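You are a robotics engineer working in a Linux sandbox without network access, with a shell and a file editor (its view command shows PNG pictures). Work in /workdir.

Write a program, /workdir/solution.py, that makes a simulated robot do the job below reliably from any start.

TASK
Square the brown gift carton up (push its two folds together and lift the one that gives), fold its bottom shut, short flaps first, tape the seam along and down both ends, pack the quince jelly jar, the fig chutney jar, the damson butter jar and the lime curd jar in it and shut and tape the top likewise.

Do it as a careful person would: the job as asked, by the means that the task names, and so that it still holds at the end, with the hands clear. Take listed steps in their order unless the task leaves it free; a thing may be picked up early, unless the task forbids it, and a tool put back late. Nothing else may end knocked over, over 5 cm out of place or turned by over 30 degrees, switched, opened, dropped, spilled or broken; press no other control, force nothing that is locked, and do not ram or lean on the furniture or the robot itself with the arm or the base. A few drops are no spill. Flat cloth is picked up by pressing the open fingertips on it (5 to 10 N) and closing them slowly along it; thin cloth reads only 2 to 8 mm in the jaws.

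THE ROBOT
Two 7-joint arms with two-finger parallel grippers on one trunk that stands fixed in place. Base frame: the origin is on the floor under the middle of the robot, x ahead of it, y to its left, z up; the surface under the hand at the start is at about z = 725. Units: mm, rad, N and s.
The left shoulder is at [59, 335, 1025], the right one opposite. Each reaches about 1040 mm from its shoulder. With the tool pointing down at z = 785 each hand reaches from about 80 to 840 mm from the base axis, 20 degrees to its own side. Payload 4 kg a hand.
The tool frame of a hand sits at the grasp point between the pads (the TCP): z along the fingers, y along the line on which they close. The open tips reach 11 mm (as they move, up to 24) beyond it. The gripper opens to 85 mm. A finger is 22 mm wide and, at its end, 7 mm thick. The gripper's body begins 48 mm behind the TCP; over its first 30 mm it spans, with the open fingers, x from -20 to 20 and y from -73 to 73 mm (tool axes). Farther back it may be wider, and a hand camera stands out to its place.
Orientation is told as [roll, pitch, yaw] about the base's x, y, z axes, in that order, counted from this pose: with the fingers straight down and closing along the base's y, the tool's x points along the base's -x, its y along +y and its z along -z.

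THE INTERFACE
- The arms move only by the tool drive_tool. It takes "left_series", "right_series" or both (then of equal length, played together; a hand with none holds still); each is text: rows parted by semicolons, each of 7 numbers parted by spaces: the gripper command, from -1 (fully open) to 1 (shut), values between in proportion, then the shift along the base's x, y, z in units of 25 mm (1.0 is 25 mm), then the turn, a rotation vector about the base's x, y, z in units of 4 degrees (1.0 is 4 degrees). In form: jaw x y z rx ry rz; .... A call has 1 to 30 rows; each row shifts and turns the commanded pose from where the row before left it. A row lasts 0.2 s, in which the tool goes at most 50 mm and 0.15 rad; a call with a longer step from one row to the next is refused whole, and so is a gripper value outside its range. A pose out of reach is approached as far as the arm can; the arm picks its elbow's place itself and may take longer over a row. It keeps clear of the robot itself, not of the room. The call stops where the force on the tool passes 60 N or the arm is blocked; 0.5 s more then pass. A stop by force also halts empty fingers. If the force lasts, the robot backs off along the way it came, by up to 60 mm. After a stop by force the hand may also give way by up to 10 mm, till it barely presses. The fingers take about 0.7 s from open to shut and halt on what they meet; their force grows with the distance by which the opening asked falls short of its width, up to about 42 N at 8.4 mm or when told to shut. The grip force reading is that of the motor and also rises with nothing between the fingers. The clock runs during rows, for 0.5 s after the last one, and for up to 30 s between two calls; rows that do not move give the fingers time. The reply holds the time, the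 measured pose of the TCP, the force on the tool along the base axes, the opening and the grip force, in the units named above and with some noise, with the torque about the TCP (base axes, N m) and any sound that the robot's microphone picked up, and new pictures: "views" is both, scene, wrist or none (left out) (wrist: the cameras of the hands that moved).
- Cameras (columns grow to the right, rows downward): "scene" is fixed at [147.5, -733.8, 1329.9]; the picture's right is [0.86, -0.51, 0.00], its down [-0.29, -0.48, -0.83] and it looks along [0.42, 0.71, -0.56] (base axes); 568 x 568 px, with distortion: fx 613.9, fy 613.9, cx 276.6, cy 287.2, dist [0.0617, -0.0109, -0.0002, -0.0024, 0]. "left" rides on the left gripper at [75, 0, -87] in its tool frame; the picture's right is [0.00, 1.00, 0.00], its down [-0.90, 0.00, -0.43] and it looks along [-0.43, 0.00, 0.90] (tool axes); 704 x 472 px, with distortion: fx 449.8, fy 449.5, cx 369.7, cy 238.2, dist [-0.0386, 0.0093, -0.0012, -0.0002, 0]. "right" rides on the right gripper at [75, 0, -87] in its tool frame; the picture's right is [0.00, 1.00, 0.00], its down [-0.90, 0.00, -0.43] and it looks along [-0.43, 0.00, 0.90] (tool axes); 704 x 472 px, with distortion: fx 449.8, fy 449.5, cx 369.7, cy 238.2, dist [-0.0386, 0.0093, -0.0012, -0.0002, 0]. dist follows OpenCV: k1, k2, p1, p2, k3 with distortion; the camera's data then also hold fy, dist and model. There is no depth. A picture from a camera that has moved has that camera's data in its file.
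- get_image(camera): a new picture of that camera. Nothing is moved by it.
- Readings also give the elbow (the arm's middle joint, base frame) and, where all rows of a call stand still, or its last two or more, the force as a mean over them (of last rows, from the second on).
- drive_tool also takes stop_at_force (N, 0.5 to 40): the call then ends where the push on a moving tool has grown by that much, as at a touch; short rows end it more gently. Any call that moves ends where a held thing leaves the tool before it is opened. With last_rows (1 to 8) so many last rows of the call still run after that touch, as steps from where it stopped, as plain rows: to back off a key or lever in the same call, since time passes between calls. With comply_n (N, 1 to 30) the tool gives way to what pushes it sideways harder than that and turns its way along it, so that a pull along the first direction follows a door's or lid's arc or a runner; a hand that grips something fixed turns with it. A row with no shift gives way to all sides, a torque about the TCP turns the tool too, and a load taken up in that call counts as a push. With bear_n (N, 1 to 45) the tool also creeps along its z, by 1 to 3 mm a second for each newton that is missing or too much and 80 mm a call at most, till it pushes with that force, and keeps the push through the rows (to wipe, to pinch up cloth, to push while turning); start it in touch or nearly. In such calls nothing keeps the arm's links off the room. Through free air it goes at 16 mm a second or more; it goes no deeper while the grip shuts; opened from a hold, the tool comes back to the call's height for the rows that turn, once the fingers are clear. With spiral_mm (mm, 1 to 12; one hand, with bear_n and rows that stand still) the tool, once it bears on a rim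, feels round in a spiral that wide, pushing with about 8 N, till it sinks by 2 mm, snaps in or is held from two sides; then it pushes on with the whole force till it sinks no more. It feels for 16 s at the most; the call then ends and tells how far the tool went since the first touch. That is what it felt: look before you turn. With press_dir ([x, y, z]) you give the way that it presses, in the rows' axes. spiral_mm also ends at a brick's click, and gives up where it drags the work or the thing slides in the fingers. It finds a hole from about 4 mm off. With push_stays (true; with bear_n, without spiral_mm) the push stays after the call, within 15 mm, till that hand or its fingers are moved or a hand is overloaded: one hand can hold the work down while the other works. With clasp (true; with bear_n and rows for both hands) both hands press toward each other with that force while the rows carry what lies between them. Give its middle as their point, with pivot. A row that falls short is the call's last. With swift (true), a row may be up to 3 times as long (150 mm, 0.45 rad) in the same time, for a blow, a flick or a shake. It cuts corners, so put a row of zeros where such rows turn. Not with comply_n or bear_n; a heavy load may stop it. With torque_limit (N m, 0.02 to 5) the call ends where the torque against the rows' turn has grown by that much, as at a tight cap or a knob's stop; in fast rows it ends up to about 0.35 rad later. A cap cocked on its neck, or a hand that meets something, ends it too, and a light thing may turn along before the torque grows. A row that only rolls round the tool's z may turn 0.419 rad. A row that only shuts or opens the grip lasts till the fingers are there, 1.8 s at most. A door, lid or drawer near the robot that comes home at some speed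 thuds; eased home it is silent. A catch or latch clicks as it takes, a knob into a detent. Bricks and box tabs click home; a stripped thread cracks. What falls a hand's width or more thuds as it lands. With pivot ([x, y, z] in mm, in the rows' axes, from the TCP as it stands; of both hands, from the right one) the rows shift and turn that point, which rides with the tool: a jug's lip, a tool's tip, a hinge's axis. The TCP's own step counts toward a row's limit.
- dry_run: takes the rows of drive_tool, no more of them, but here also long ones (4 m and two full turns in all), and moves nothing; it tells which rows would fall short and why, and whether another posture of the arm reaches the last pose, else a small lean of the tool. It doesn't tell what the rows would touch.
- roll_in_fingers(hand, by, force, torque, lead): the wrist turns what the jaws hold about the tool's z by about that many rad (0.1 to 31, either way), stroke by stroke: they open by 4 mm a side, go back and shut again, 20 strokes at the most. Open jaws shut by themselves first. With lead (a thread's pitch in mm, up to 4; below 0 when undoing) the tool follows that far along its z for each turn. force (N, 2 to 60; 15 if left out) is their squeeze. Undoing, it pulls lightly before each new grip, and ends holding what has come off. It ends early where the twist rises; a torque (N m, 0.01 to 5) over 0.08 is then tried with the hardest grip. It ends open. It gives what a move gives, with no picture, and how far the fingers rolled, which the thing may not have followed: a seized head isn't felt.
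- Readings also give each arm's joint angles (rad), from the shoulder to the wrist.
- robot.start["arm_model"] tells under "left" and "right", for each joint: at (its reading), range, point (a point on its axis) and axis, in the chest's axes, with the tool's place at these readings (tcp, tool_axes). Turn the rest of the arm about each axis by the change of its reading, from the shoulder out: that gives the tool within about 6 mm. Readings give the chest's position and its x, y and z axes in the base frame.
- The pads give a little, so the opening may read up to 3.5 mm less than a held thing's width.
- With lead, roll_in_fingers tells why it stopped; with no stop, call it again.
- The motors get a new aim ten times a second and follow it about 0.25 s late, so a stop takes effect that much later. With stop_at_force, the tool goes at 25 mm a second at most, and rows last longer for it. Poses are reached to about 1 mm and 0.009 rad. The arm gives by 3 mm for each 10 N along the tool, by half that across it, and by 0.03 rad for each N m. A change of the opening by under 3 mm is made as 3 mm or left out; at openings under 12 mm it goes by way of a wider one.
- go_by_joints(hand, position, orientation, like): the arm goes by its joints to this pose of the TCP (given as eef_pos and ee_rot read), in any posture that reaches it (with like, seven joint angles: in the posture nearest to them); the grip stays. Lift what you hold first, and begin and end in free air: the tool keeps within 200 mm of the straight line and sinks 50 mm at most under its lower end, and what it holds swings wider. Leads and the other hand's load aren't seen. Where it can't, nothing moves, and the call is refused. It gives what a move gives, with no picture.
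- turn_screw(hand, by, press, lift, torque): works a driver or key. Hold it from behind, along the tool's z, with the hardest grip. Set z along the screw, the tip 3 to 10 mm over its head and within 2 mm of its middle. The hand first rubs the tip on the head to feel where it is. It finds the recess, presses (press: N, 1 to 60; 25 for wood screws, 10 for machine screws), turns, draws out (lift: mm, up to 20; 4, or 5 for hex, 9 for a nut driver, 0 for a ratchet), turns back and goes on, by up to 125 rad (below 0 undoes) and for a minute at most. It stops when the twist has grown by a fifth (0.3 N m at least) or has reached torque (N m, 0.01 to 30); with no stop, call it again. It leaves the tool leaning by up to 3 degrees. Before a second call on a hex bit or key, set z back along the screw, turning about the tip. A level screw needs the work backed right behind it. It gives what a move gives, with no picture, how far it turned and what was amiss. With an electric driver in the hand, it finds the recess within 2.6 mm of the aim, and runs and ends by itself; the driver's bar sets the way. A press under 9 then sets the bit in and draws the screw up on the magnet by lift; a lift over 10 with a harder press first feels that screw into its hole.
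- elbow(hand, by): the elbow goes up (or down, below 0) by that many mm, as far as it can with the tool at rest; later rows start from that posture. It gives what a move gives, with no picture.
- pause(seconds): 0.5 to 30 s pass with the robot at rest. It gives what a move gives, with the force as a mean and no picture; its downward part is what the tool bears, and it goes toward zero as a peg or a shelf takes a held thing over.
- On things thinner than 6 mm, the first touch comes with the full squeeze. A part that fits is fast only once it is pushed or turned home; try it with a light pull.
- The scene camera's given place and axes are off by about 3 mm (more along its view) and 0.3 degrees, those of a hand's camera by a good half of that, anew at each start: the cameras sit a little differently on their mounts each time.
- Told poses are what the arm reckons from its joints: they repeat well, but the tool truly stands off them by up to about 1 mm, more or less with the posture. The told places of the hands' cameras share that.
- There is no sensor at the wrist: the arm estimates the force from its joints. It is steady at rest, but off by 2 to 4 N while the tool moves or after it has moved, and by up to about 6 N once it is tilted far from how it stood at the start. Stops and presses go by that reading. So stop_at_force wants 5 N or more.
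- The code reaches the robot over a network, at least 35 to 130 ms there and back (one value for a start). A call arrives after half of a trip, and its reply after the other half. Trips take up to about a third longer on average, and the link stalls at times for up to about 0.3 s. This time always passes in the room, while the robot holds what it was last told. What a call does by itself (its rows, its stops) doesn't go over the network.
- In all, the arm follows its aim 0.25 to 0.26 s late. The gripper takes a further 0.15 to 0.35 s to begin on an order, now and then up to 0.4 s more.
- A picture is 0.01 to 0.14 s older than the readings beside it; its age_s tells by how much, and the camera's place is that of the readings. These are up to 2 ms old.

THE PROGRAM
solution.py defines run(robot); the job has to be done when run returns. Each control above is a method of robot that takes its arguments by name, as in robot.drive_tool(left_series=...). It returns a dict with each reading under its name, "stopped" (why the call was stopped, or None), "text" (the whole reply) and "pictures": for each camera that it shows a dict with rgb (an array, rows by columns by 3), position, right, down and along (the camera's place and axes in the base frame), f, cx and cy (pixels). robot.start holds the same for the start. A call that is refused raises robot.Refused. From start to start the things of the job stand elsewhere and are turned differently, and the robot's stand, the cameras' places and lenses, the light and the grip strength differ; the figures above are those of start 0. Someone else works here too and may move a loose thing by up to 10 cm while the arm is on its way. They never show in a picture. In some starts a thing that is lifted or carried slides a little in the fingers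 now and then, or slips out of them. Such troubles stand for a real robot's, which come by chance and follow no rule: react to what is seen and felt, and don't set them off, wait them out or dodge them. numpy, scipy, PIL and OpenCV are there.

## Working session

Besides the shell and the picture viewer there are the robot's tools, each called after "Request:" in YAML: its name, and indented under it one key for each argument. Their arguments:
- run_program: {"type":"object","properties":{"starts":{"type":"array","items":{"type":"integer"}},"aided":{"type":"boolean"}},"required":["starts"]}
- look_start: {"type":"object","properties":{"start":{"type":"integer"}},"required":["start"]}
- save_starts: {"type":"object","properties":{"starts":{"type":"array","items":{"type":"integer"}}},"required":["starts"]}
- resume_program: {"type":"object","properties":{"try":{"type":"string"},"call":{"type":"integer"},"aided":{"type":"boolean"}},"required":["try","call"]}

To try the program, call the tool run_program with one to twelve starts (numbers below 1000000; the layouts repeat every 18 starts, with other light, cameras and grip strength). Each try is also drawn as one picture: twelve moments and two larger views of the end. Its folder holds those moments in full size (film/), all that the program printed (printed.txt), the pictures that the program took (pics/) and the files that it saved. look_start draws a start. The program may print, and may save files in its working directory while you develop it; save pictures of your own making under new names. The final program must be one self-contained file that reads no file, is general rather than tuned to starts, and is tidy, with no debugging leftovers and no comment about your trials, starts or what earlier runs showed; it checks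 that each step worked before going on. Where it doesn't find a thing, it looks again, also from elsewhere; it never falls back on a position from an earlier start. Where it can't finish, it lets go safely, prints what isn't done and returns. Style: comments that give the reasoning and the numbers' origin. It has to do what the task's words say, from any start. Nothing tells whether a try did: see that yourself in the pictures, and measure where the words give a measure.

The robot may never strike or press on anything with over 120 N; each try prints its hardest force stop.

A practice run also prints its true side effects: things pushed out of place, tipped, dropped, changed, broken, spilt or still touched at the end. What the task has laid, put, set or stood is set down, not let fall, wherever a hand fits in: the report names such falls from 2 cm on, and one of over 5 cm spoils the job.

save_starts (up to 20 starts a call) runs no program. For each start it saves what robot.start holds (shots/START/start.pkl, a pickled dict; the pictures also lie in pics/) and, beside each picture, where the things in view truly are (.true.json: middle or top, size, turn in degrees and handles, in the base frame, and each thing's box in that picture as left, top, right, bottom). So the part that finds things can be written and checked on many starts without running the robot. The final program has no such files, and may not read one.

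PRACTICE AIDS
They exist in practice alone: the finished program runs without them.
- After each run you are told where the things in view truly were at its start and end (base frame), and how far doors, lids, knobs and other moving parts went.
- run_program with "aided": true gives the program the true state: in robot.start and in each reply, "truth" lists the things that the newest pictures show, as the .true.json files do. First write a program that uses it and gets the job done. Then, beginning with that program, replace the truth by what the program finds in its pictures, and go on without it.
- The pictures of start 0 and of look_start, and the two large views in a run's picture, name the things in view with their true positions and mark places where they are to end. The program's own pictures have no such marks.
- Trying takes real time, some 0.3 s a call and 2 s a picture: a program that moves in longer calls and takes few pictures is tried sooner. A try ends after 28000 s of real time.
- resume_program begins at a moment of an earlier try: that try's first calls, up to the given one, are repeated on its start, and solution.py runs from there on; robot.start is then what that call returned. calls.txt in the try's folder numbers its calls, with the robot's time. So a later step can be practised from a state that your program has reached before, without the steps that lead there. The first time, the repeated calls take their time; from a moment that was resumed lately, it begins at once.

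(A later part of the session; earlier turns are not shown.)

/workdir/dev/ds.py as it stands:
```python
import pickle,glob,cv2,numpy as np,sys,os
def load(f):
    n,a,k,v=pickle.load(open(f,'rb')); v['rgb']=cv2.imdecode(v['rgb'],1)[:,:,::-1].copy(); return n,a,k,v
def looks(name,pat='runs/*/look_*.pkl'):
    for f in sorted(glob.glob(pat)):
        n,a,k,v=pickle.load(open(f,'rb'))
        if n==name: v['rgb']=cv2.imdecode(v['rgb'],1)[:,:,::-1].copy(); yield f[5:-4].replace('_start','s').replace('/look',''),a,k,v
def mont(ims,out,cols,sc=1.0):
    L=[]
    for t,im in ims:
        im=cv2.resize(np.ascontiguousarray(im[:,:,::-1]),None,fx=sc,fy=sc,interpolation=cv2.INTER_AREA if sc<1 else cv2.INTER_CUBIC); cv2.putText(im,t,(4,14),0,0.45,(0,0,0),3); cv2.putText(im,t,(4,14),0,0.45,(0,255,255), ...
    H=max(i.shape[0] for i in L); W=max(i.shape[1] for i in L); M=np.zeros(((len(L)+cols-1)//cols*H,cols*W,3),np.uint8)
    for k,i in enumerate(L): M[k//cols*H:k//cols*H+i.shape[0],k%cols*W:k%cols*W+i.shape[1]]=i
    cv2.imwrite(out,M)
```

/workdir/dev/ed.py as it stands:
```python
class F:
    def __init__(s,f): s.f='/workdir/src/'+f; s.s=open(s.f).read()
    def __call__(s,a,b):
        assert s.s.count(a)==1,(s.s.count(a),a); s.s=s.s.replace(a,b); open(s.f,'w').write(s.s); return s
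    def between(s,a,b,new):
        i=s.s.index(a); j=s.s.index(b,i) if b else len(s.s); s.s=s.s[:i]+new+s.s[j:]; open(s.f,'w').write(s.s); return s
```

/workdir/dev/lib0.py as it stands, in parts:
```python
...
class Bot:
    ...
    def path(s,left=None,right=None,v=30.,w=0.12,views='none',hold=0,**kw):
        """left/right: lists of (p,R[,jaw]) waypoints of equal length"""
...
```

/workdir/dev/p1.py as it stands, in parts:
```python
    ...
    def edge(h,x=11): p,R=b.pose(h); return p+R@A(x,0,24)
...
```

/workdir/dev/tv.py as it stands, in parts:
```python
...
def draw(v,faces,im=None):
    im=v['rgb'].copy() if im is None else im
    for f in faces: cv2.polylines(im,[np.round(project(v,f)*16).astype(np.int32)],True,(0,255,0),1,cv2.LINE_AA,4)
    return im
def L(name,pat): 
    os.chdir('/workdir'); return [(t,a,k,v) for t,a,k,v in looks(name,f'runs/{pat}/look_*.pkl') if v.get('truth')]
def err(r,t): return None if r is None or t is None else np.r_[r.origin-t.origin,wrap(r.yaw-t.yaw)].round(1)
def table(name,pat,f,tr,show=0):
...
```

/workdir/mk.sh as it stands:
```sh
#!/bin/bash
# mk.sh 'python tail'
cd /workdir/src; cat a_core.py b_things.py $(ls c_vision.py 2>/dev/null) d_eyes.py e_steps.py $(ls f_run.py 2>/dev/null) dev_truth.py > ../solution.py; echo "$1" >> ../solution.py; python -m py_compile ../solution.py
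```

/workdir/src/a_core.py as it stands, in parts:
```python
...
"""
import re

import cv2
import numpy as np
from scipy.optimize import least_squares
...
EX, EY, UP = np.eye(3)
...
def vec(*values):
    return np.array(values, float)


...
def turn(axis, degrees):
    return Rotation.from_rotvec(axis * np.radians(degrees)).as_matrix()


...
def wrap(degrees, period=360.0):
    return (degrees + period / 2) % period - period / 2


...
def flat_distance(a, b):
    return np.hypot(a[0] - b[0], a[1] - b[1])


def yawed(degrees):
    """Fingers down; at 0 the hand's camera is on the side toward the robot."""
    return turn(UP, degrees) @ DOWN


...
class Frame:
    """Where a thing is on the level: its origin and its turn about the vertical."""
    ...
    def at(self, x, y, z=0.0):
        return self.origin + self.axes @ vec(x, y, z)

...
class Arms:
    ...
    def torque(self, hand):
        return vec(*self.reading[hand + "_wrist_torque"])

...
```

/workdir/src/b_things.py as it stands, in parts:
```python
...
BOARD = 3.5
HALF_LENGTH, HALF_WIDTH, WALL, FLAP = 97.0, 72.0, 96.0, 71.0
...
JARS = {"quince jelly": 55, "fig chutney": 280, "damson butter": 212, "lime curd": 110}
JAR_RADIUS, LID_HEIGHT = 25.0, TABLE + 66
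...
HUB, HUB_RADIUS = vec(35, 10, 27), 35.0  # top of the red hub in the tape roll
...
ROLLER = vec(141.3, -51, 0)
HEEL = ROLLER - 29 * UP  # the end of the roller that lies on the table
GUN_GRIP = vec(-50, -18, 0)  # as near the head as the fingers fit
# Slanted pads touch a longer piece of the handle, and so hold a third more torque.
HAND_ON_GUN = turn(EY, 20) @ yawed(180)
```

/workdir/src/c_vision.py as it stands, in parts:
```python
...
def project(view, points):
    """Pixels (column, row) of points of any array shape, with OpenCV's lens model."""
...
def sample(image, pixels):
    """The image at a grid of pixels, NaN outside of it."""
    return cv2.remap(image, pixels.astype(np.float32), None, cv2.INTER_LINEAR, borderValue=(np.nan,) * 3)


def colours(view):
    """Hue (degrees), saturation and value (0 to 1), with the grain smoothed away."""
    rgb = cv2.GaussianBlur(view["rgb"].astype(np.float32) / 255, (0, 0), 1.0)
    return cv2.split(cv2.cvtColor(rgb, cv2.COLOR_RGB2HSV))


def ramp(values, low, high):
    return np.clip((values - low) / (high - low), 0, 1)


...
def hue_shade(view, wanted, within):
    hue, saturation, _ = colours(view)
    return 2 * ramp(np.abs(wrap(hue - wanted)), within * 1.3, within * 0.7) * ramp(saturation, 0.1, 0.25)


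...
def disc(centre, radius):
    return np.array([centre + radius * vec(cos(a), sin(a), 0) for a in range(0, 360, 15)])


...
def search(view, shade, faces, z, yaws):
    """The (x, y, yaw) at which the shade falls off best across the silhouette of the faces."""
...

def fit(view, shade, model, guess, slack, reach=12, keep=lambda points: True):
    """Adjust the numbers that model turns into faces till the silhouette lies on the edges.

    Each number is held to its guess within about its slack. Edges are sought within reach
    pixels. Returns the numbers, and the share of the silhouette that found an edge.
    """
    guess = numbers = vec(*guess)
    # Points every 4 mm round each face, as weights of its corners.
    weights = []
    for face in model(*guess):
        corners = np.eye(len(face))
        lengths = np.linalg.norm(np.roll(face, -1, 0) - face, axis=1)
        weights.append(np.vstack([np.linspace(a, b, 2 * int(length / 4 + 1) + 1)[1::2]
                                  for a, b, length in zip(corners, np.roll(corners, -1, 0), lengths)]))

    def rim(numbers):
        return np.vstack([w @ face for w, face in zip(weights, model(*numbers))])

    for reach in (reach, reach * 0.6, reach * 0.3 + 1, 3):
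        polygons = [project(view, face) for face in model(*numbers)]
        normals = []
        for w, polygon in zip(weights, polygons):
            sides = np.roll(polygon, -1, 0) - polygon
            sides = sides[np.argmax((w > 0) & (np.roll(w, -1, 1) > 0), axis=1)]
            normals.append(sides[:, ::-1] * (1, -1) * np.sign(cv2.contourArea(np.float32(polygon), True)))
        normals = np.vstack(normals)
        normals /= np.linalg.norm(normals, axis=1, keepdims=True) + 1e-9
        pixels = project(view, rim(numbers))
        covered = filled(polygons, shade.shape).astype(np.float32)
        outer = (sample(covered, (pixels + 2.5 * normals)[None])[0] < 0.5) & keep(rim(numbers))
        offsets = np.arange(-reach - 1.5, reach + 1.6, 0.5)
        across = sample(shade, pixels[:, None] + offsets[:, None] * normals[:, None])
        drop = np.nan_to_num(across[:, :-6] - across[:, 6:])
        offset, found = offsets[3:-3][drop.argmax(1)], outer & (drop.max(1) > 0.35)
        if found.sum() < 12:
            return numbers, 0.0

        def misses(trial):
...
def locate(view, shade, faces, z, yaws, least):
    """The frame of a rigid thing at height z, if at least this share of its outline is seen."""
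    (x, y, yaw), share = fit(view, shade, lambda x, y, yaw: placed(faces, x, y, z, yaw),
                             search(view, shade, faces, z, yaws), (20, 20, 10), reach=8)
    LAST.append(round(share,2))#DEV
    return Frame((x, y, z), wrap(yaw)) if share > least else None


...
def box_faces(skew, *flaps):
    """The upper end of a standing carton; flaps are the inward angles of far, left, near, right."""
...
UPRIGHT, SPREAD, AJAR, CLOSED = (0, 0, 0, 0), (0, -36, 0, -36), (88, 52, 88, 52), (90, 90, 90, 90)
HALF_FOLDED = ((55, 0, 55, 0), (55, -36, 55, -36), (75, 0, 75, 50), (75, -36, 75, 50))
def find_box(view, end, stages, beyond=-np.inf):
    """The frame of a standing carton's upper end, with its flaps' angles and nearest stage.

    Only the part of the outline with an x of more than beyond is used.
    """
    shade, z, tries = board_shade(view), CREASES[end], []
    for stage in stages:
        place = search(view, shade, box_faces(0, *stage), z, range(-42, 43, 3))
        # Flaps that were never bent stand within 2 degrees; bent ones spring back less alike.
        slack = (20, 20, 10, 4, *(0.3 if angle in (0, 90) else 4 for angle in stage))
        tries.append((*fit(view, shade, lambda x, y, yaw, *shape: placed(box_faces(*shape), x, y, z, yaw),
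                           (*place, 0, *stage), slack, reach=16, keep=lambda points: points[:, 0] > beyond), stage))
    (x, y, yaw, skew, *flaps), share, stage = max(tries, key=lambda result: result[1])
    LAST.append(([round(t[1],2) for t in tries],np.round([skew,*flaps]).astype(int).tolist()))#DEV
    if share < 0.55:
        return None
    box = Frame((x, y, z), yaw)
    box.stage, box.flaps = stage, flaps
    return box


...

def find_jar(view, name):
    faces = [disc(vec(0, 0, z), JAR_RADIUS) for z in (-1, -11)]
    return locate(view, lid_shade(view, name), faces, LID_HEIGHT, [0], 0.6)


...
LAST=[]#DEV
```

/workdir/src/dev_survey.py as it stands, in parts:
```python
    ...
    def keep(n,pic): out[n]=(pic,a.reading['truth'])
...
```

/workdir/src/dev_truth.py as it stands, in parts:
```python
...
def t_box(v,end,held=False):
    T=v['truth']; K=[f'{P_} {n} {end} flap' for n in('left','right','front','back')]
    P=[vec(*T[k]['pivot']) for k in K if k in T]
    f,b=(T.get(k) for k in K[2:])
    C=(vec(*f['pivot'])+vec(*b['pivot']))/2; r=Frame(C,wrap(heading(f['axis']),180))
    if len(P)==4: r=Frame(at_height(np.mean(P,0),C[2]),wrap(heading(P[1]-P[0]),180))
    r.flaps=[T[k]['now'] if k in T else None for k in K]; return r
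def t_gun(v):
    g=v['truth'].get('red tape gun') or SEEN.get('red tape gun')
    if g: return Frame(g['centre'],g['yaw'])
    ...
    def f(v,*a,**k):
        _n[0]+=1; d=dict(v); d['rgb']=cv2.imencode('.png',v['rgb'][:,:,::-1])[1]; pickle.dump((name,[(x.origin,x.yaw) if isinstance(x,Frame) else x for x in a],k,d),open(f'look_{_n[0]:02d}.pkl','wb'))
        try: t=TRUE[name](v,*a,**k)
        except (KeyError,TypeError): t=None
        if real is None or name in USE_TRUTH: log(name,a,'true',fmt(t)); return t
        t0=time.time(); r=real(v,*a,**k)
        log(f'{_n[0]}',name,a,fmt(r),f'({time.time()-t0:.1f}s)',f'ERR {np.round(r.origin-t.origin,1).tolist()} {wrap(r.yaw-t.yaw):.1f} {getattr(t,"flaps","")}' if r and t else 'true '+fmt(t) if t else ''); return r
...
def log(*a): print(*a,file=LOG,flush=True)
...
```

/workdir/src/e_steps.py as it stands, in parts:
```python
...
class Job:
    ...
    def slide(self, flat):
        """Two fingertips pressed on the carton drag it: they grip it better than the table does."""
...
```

```bash
cd /workdir; python - <<'E'
import sys; sys.path.insert(0,'/workdir/dev')
from tv import *
ST=(UPRIGHT,SPREAD,AJAR,CLOSED)+HALF_FOLDED
for name in ('find_open_box','find_shut_box'):
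  for i,(t,a,k,v) in enumerate(L(name,'051_start[23]*')):
    if t.startswith('051s36') or (name=='find_open_box' and i%7 in (3,4,5)): continue
    S.LAST.clear(); t0=time.time()
    try: T=t_box(v,a[0])
    except Exception: continue
    r=find_box(v,a[0],(CLOSED,) if k else ST,T.origin[0]-20 if k else -np.inf)
    print(t,a[0][0],'H' if k else '',err(r,T),*S.LAST[0],[None if f is None else round(f) for f in T.flaps])
print(time.time()-t0)
E
```

```text
051s2_09 b  [ 1.3 -0.4  0.   0.2] [np.float64(0.69), np.float64(0.37), np.float64(0.35), np.float64(0.31), np.float64(0.5), np.float64(0.29), np.float64(0.37), np.float64(0.3)] [7, 0, 0, -12, 0] [0, -1, 1, 0]
051s2_16 t  [ 0.8 -1.6  0.   0.1] [np.float64(0.75), np.float64(0.37), np.float64(0.47), np.float64(0.44), np.float64(0.55), np.float64(0.42), np.float64(0.32), np.float64(0.38)] [-3, 1, 0, 0, 1] [0, 0, 1, 1]
051s2_17 t  [-0.7 -1.   0.  -0.1] [np.float64(0.47), np.float64(0.93), np.float64(0.44), np.float64(0.43), np.float64(0.42), np.float64(0.52), np.float64(0.41), np.float64(0.37)] [-3, 0, -36, 1, -38] [0, 0, -37, -35]
051s2_25 t  [-0.9 -1.   0.  -0.1] [np.float64(0.38), np.float64(0.8), np.float64(0.4), np.float64(0.41), np.float64(0.38), np.float64(0.51), np.float64(0.37), np.float64(0.37)] [-3, 0, -35, 1, -38] [0, 0, -37, -35]
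051s30_08 b  [-7.6  2.1  0.   0.1] [np.float64(0.73), np.float64(0.31), np.float64(0.48), np.float64(0.29), np.float64(0.41), np.float64(0.3), np.float64(0.51), np.float64(0.25)] [7, -4, 3, 7, 0] [0, -1, 1, 0]
051s30_15 t  [-2.6  1.7  0.   0.1] [np.float64(0.74), np.float64(0.31), np.float64(0.51), np.float64(0.43), np.float64(0.31), np.float64(0.14), np.float64(0.37), np.float64(0.15)] [-3, 2, 4, 2, 0] [0, 0, 1, 1]
051s30_16 t  [-3.6  0.   0.  -0.1] [np.float64(0.5), np.float64(0.77), np.float64(0.35), np.float64(0.4), np.float64(0.42), np.float64(0.32), np.float64(0.37), np.float64(0.16)] [-4, 1, -33, 3, -35] [0, 0, -36, -36]
051s30_24 t  [-3.5  0.5  0.  -0. ] [np.float64(0.45), np.float64(0.72), np.float64(0.26), np.float64(0.45), np.float64(0.4), np.float64(0.33), np.float64(0.3), np.float64(0.39)] [-3, 1, -33, 3, -33] [0, 0, -36, -35]
051s2_10 b H [-0.3 -1.4  0.   0.1] [np.float64(0.97)] [3, 90, 90, 90, 90] [90, 90, 90, 90]
051s2_13 b  [ 0.7 -0.9  0.  -0. ] [np.float64(0.24), np.float64(0.44), np.float64(0.79), np.float64(0.76), np.float64(0.36), np.float64(0.26), np.float64(0.3), np.float64(0.31)] [3, 88, 81, 88, 77] [90, 90, 90, 90]
051s2_26 t H [-0.1 -1.3  0.  -0.1] [np.float64(0.97)] [-3, 90, 90, 90, 90] [90, 90, 90, 90]
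051s2_29 t  [ 0.  -0.8  0.  -0.3] [np.float64(0.19), np.float64(0.13), np.float64(0.88), np.float64(0.69), np.float64(0.25), np.float64(0.27), np.float64(0.25), np.float64(0.55)] [-3, 88, 58, 86, 55] [89, 89, 51, 53]
051s2_30 t  [-0.4 -0.7  0.  -0.3] [np.float64(0.35), np.float64(0.3), np.float64(0.86), np.float64(0.74), np.float64(0.37), np.float64(0.35), np.float64(0.59), np.float64(0.57)] [-3, 87, 60, 86, 58] [89, 89, 51, 53]
051s2_31 t  [ 0.  -0.4  0.  -0.2] [np.float64(0.13), np.float64(0.2), np.float64(0.89), np.float64(0.78), np.float64(0.23), np.float64(0.36), np.float64(0.59), np.float64(0.7)] [-2, 87, 57, 87, 54] [89, 89, 51, 53]
051s2_32 t  [-0.9 -0.9  0.  -0.1] [np.float64(0.24), np.float64(0.34), np.float64(0.83), np.float64(0.7), np.float64(0.56), np.float64(0.2), np.float64(0.83), np.float64(0.19)] [-2, 84, 56, 75, 53] [89, 89, 51, 53]
051s2_33 t  [-0.7 -0.8  0.  -0.3] [np.float64(0.19), np.float64(0.31), np.float64(0.69), np.float64(0.59), np.float64(0.62), np.float64(0.33), np.float64(0.62), np.float64(0.26)] [-3, 76, 55, 87, 56] [89, 89, 51, 53]
051s2_34 t  [ 0.6 -0.6  0.  -0.2] [0.0, np.float64(0.29), np.float64(0.79), np.float64(0.72), np.float64(0.34), np.float64(0.3), np.float64(0.46), np.float64(0.36)] [-2, 88, 59, 88, 53] [89, 89, 51, 53]
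051s30_09 b H None [np.float64(0.45)] [12, 90, 90, 90, 90] [90, 90, 90, 90]
051s30_12 b  None [np.float64(0.28), np.float64(0.16), np.float64(0.46), np.float64(0.54), np.float64(0.42), np.float64(0.44), np.float64(0.32), np.float64(0.48)] [5, 90, 90, 90, 90] [90, 90, 90, 90]
051s30_25 t H None [np.float64(0.45)] [12, 90, 90, 90, 90] [90, 90, 90, 90]
051s30_28 t  [-2.8 -0.6  0.  -0.4] [np.float64(0.27), np.float64(0.17), np.float64(0.54), np.float64(0.72), np.float64(0.39), np.float64(0.29), np.float64(0.21), np.float64(0.2)] [-9, 90, 89, 115, 104] [90, 90, 90, 90]
2.8504698276519775
```

```bash
cd /workdir; cat >> dev/tv.py <<'E'
_fit=S.fit; FITS=[]
def spy(view,shade,model,*a,**k):
    n,s=_fit(view,shade,model,*a,**k); FITS.append((s,model(*n),shade)); return n,s
S.fit=spy
def G(n): os.chdir('/workdir'); s,i=n.split('_'); return load(f"runs/{s.replace('s','_start')}/look_{i}.pkl")[3]
def pair(n,f,crop,first=False):
    v=G(n); FITS.clear(); f(v); s,faces,shade=FITS[0] if first else max(FITS,key=lambda x:x[0])
    g=np.dstack([np.uint8(np.clip(shade/shade.max()*255,0,255))]*3); y0,x0=crop
    return [(f'{n} {s:.2f}',v['rgb'][y0:y0+300,x0:x0+370]),('',draw(v,faces,g)[y0:y0+300,x0:x0+370])]
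E
python - <<'E'
import sys; sys.path.insert(0,'/workdir/dev')
from tv import *
ims=pair('051s30_09',lambda v:find_box(v,'bottom',(CLOSED,),440),(80,100))+pair('051s30_08',lambda v:find_box(v,'bottom',(UPRIGHT,)),(80,190))+pair('051s36_09',find_gun,(10,200))+pair('051s15_18',lambda v:find_jar(v,'quince jelly'),(50,190))+pair('051s58_24',lambda v:find_jar(v,'lime curd'),(50,190))+pair('051s30_01',find_tray,(30,170),True)
mont(ims,'/workdir/tmp/m.png',4)
E
```

```text
(no output)
```

View /workdir/tmp/m.png

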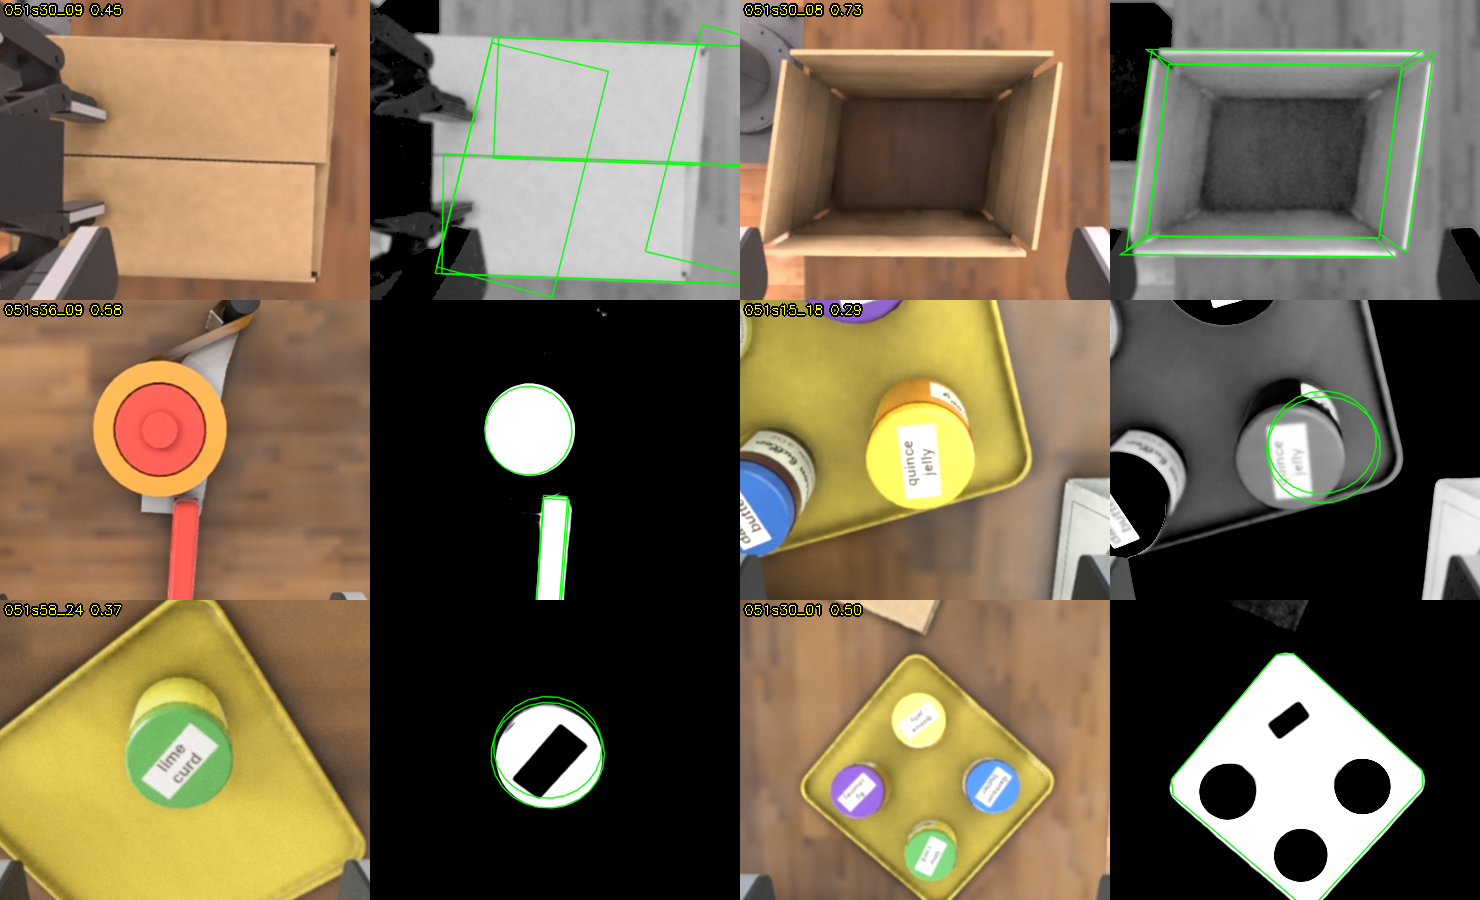

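```bash
cd /workdir; python - <<'E'
exec(open('/workdir/dev/ed.py').read())
r=F('c_vision.py')
r.between('''        drop = np.nan_to_num(across''','''def locate(''','''        drop = cv2.GaussianBlur(np.nan_to_num(across[:, :-6] - across[:, 6:]), (7, 1), 1.5)
        offset, found = offsets[3:-3][drop.argmax(1)], outer & (drop.max(1) > 0.3)
        if found.sum() < 12:
            return numbers[:-1], 0.0

        def misses(trial):
            moved = ((project(view, rim(trial)) - pixels) * normals).sum(1)
            return (moved + trial[-1] - offset)[found]

        for _ in range(3):  # Gauss-Newton steps, in which stray edges count less and less
            miss = misses(numbers)
            rates = np.transpose([misses(numbers + step) - miss for step in np.diag(slack * 0.01)]) / 0.01
            trust = 0.1 / (1 + (miss / (reach / 3)) ** 2)  # neighbouring points err alike
            numbers = numbers - slack * np.linalg.solve(rates.T * trust @ rates + np.eye(len(slack)),
                                                        rates.T * trust @ miss + (numbers - guess) / slack)
    return numbers[:-1], float(np.sum(np.abs(misses(numbers)) < 2) / outer.sum())


''')
r('''    guess = numbers = vec(*guess)
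''','''    # One more number is the pixels by which blur makes the thing look larger all round.
    guess, slack = vec(*guess, 0), vec(*slack, 1)
    numbers = guess
''')
r("for face in model(*guess):","for face in model(*guess[:-1]):")
r("zip(weights, model(*numbers))","zip(weights, model(*numbers[:-1]))")
r("for face in model(*numbers)]","for face in model(*numbers[:-1])]")
r.between('''    # This lid is yellow like''','''def rectangle''','''    # This lid is yellow like the tray, but so much paler that it has twice the blue. Its
    # lettering and then its white label (20 mm wide) are wiped out of the shade.
    hue, saturation, value = colours(view)
    yellow_or_white = np.maximum(ramp(np.abs(hue - JARS[name]), 20, 12), ramp(saturation, 0.15, 0.08))
    shade = yellow_or_white * 2 * np.log(np.maximum(value * (1 - saturation), 0.15) / 0.15)
    pixels_per_mm = view["f"] * view["along"][2] / (LID_HEIGHT - view["position"][2])
    for operation, width in ((cv2.MORPH_CLOSE, 5), (cv2.MORPH_OPEN, 28)):
        brush = cv2.getStructuringElement(cv2.MORPH_ELLIPSE, (int(width * pixels_per_mm) | 1,) * 2)
        shade = cv2.morphologyEx(shade, operation, brush)
    return shade


''')
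r('''def find_box(view, end, stages, beyond=-np.inf):
    """The frame of a standing carton's upper end, with its flaps' angles and nearest stage.

    Only the part of the outline with an x of more than beyond is used.
    """''','''def find_box(view, end, stages, held=None):
    """The frame of a standing carton's upper end, with its flaps' angles and nearest stage.

    Under the left hand only its far half shows; held is then where it was seen last.
    """''')
r('''        place = search(view, shade, box_faces(0, *stage), z, range(-42, 43, 3))
''','''        place = ((*held.origin[:2], held.yaw) if held
                 else search(view, shade, box_faces(0, *stage), z, range(-42, 43, 3)))
''')
r("reach=16, keep=lambda points: points[:, 0] > beyond), stage))","reach=36 if held else 16,\n                           keep=lambda points: points[:, 0] > (place[0] - 20 if held else 0)), stage))")
r("(0.3 if angle in (0, 90) else 4 for","(1 if angle in (0, 90) else 8 for")
r("for z in (-1, -11)]","for z in (-1, -SK[0])]"); r("LAST=[]#DEV","LAST=[];SK=[9]#DEV")
r=F('a_core.py'); r("from scipy.optimize import least_squares\n","")
E
./mk.sh ''; cat > dev/tv2.py <<'E'
import sys; sys.path.insert(0,'/workdir/dev')
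from tv import *
A=[]
def sh(): print('   shares',np.percentile(A,[0,10,50]).round(2)); A.clear()
def W(f):
    def g(*a,**k):
        r=f(*a,**k); x=S.LAST[0]; A.append(max(x[0]) if isinstance(x,tuple) else x); return r
    return g
def tt(v):
    t=v['truth']['yellow jar tray']; return Frame(t['centre'],wrap(t['yaw']-90,180)+90)
ST=(UPRIGHT,SPREAD,AJAR,CLOSED)+HALF_FOLDED
def fb(v,end,held=False):
    if held: T=t_box(v,end); return find_box(v,end,(CLOSED,),Frame(T.at(8,-10),T.yaw+3))
    return find_box(v,end,ST)
E
python - <<'E'
exec(open('/workdir/dev/tv2.py').read())
for k in (5,7,9,11):
    S.SK[0]=k; print(k); table('find_jar','051*',W(find_jar),t_jar); sh()
table('find_gun','051*',W(find_gun),lambda v: t_gun(v) or Frame((*v['position'][:2],754),0)if 0 else t_gun(v)) if 0 else 0
import io,contextlib
with contextlib.redirect_stdout(io.StringIO()) as o: table('find_gun','051*',W(find_gun),t_gun)
print(*[l for l in o.getvalue().split('\n') if 'notrue' not in l or 'none' in l],sep='\n'); sh()
table('find_tray','051*',W(find_tray),tt); sh()
table('find_tube','051*',W(find_tube),t_tube); sh()
table('find_open_box','051*',W(fb),t_box); sh()
table('find_shut_box','051*',W(fb),t_box); sh()
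E
```

```text
5
  051s15_18 ['quince jelly'] ('none', 'true') 0.58
find_jar 19 / 20 mean [0.2 0.  0.  0.2] sd [0.9 1.3 0.  1. ] 0.1s
   shares [0.58 0.75 0.96]
7
  051s15_18 ['quince jelly'] ('none', 'true') 0.57
find_jar 19 / 20 mean [ 0.2  0.   0.  -0.9] sd [0.8 1.3 0.  2. ] 0.1s
   shares [0.57 0.91 1.  ]
9
find_jar 20 / 20 mean [ 0.2 -0.1  0.   0.3] sd [0.8 1.3 0.  2.4] 0.1s
   shares [0.63 0.93 1.  ]
11
  051s15_18 ['quince jelly'] ('none', 'true') 0.57
find_jar 19 / 20 mean [ 0.3 -0.1  0.  -0.5] sd [0.8 1.3 0.  3.4] 0.1s
   shares [0.57 0.77 1.  ]
  051s58_28 [] [3.3 1.2 0.  0.5] 0.78
find_gun 22 / 30 mean [1.2 0.1 0.  0. ] sd [1.6 0.9 0.  0.4] 0.8s

   shares [0.63 0.78 0.94]
find_tray 10 / 10 mean [ 0.7 -0.4  6.  -0.1] sd [1.5 0.8 0.  0.3] 0.5s
   shares [1. 1. 1.]
find_tube 5 / 5 mean [-0.  -0.   0.1  0. ] sd [1.6 1.2 0.6 0.2] 0.7s
   shares [0.84 0.84 0.95]
  051s15_09 ['bottom'] [ 3.3 -0.5  0.   0.7] ([0.72, 0.34, 0.57, 0.21, 0.44, 0.27, 0.43, 0.24], [8, 0, 0, 0, 1])
  051s2_09 ['bottom'] ('none', 'true') ([0.47, 0.35, 0.32, 0.3, 0.48, 0.24, 0.35, 0.23], [-1, 55, 0, 55, 0])
  051s36_07 ['bottom'] [-3.6  2.1  0.   0.2] ([0.57, 0.27, 0.43, 0.32, 0.5, 0.19, 0.52, 0.53], [4, -1, 1, 0, 0])
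find_open_box 34 / 35 mean [-0.3 -0.1  0.   0. ] sd [1.7 1.2 0.  0.2] 2.1s
   shares [0.48 0.71 0.9 ]
  051s36_24 ['top'] [-7.5  0.1  0.  -0.1] ([0.79], [-4, 90, 90, 90, 90])
  051s36_27 ['top'] [-3.4  0.4  0.  -0.2] ([0.12, 0.15, 0.7, 0.69, 0.46, 0.34, 0.38, 0.25], [-1, 88, 74, 87, 63])
find_shut_box 25 / 25 mean [-0.9 -0.2  0.  -0. ] sd [2.  1.1 0.  0.3] 1.4s
   shares [0.7  0.74 0.88]
```

```bash
cd /workdir; python - <<'E'
exec(open('/workdir/dev/ed.py').read())
r=F('c_vision.py')
r("for z in (-1, -SK[0])]","for z in (-1, -9)]"); r("LAST=[];SK=[9]#DEV","LAST=[]#DEV")
r("but so much paler that it has twice the blue. Its\n    # lettering and then","but lighter and with more blue in it. Its\n    # lettering and then")
r("np.maximum(value * (1 - saturation), 0.15) / 0.15)","np.maximum(value ** 2 * (1 - saturation), 0.1) / 0.1)")
r("    for stage in stages:\n","    for stage, skew in product(stages, (-3, 7)):  # it springs back from square by up to 10 degrees\n")
r("box_faces(0, *stage)","box_faces(skew, *stage)"); r("(*place, 0, *stage)","(*place, skew, *stage)")
r('''def find_jar(''','''def find_hold(view, position, axes):
    """How the gun really lies in a hand at this pose: its head sags, and it may slide."""
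    def gun(along, across, sag):
        gun_axes = axes @ HOLD.axes.T @ turn(EY, sag)
        return position - gun_axes @ (HOLD.point - (along, across, 0)), gun_axes

    def hub(*numbers):
        origin, gun_axes = gun(*numbers)
        return [origin + disc(HUB, HUB_RADIUS) @ gun_axes.T]

    # The hub is 40 mm from the camera, so a degree of sag moves its rim by 10 pixels.
    shade = hue_shade(view, 3, 13) * ramp(colours(view)[2], 0.25, 0.4)
    numbers, share = fit(view, shade, hub, (0, 0, 2), (20, 3, 10), reach=120, spacing=1, within=5)
    LAST.append((round(share,2),np.round(numbers,1)))#DEV
    if share < 0.5:
        return None
    origin, gun_axes = gun(*numbers)
    return Hold(gun_axes.T @ (position - origin), gun_axes.T @ axes)


def find_tape(view, box, side):
    """The taped shares of one end wall's upper 40 mm and of the seam's half on that side."""
    def taped(points):
        """Tape has little more than half the blue that the board beside it has."""
        rows = np.array([[box.at(x, y, z) for y in (-48, -9, 9, 48)] for x, z in points])
        blue = 1 - sample(colours(view)[1], project(view, rows))
        LAST.append(np.round(blue[:, 1:3].max(1) / blue[:, ::3].mean(1),2))#DEV
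        return np.mean(blue[:, 1:3].max(1) < 0.8 * blue[:, ::3].mean(1))

    return (taped([(side * (HALF_LENGTH + BOARD / 2), -z) for z in range(12, 41, 4)]),
            taped([(side * x, BOARD / 2) for x in range(0, 86, 5)]))


def find_jar(''')
r("def fit(view, shade, model, guess, slack, reach=12, keep=lambda points: True):","def fit(view, shade, model, guess, slack, reach=12, spacing=4, within=2, keep=lambda points: True):")
r("pixels. Returns the numbers, and the share of the silhouette that found an edge.","pixels, at points spacing mm apart. Returns the numbers, and the share of those points\n    that end within so many pixels of an edge.")
r("# Points every 4 mm round each face, as weights of its corners.","# The points round each face, as weights of its corners.")
r("int(length / 4 + 1)","int(length / spacing + 1)")
r("(reach, reach * 0.6, reach * 0.3 + 1, 3):","(reach, reach * 0.6, reach * 0.3 + 1, within + 1):")
r("np.abs(misses(numbers)) < 2)","np.abs(misses(numbers)) < within)")
r('''        outer = (sample(covered, (pixels + 2.5 * normals)[None])[0] < 0.5) & keep(rim(numbers))''','''        outer = (sample(covered, (pixels + 2.5 * normals)[None])[0] < 0.5) & keep(rim(numbers))''')
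r("faces, LID_HEIGHT, [0], 0.6)","faces, LID_HEIGHT, [0], 0.6)")
r=F('a_core.py'); r("import re\n","import re\nfrom collections import namedtuple\nfrom itertools import product\n")
r=F('b_things.py')
r.between("GUN_GRIP = vec",None,'''# The hand's pose in that frame: as near the head as the fingers fit, and slanted, since the
# pads then touch a longer piece of the handle and hold a third more torque.
Hold = namedtuple("Hold", "point axes")
HOLD = Hold(vec(-50, -18, 0), turn(EY, 20) @ yawed(180))
''')
s=open('/workdir/src/e_steps.py').read().replace('GUN_GRIP','HOLD.point').replace('HAND_ON_GUN','HOLD.axes'); open('/workdir/src/e_steps.py','w').write(s)
E
./mk.sh ''; python - <<'E'
exec(open('/workdir/dev/tv2.py').read())
for f in sorted(glob.glob('/workdir/runs/053*/hand_*.pkl')):
    v=pickle.load(open(f,'rb')); S.LAST.clear(); h=find_hold(v,*v['pose']); c,hh=v['c'],v['h']; sag=np.arctan2(hh[2]-c[2],c[0]-hh[0])
    p,R=v['pose']; G0=R@HOLD.axes.T
    if h: G=R@h.axes.T; est=G0.T@(G@(ROLLER-h.point))+HOLD.point-ROLLER
    print(f[18:],*S.LAST[0],'roller',est.round(1) if h else None,'true',c[:2].round(),round(c[2]-141*sag,1))
for t,a,k,v in L('find_tape','051*')[::3]:
    S.LAST.clear(); print(t,a[1],np.round(find_tape(v,Frame(*a[0]),a[1]),2),S.LAST[0].min(),S.LAST[0].max(),S.LAST[1].min(),S.LAST[1].max())
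v=pickle.load(open('/workdir/runs/050_start2/near.pkl','rb')); S.LAST.clear(); print(find_tape(v,Frame((476,-196.5,823),3.2),-1),S.LAST[0])
table('find_jar','051*',W(find_jar),t_jar); sh()
table('find_open_box','051*',W(lambda v,end:find_box(v,end,(UPRIGHT,SPREAD))),t_box); sh()
# false finds
mx={}
for name in ('find_gun','find_flat','find_shut_box','find_tape','find_jar'):
  for t,a,k,v in L(name,'051*')[::2]:
    for j in JARS:
        if j+' jar' in v['truth'] and name!='find_shut_box': continue
        S.LAST.clear(); r=find_jar(v,j)
        if r and min([flat_distance(r.origin,x['centre']) for n,x in v['truth'].items() if n==j+' jar']+[999])>15: print('false',t,j,r.origin.round(),S.LAST)
E
```

```text
start2/hand_0a.pkl 1.0 [ 3.8 -2.1 -0.9] roller [ 3.8 -2.1  2.9] true [-1. -1.] -0.4
start2/hand_0b.pkl 1.0 [ 4.3 -1.9  2.2] roller [ 4.2 -1.9 -7.5] true [ 1. -1.] -12.3
start2/hand_1a.pkl 1.0 [ 4.7 -2.  -1.3] roller [ 4.6 -2.   4.4] true [-0. -1.] 0.0
start2/hand_1b.pkl 1.0 [ 5.1 -2.   2. ] roller [ 5.  -2.  -6.7] true [ 2. -1.] -10.9
start2/hand_2a.pkl 1.0 [ 3.3 -1.9 -1.5] roller [ 3.2 -1.9  5. ] true [-1. -0.] -0.1
start2/hand_2b.pkl 1.0 [ 7.  -2.6  2.6] roller [ 6.8 -2.6 -8.9] true [ 3. -2.] -11.9
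start36/hand_0a.pkl 1.0 [ 0.8 -2.4  2.5] roller [ 0.6 -2.4 -8.5] true [ 1. -0.] -0.7
start36/hand_0b.pkl 1.0 [ 3.2 -2.7  5.4] roller [  2.3  -2.7 -18.5] true [ 2. -0.] -14.9
start36/hand_1a.pkl 1.0 [ 0.2 -2.   1.9] roller [ 0.1 -2.  -6.2] true [ 0. -1.] 0.7
start36/hand_1b.pkl 1.0 [ 2.1 -2.4  4.2] roller [  1.6  -2.4 -14. ] true [ 0. -1.] -9.2
start36/hand_2a.pkl 1.0 [ 1.5 -2.6  1.4] roller [ 1.5 -2.6 -4.6] true [ 1. -1.] 0.9
start36/hand_2b.pkl 1.0 [ 3.4 -2.3  3.1] roller [  3.1  -2.3 -10.4] true [ 1. -1.] -8.8
051s15_14 1 [1. 1.] 0.4 0.41 0.53 0.55
051s15_31 -1 [1.   0.17] 0.33 0.35 0.78 0.86
051s30_13 1 [1. 1.] 0.42 0.43 0.55 0.59
051s30_30 -1 [1. 1.] 0.39 0.4 0.54 0.55
051s36_28 1 [1. 1.] 0.53 0.55 0.6 0.65
051s58_15 -1 [1. 1.] 0.37 0.37 0.59 0.61
(np.float64(0.375), np.float64(1.0)) [0.46 0.88 1.   1.01 1.01 0.95 0.61 0.38]
find_jar 20 / 20 mean [ 0.2 -0.1  0.   1. ] sd [0.8 1.2 0.  2.1] 0.1s
   shares [0.88 0.98 1.  ]
  051s15_09 ['bottom'] [ 3.4 -0.5  0.   0.7] ([0.41, 0.74, 0.22, 0.32], [8, 0, 0, 0, 1])
find_open_box 35 / 35 mean [-0.2 -0.1  0.   0. ] sd [1.6 1.2 0.  0.2] 1.2s
   shares [0.69 0.73 0.9 ]
```

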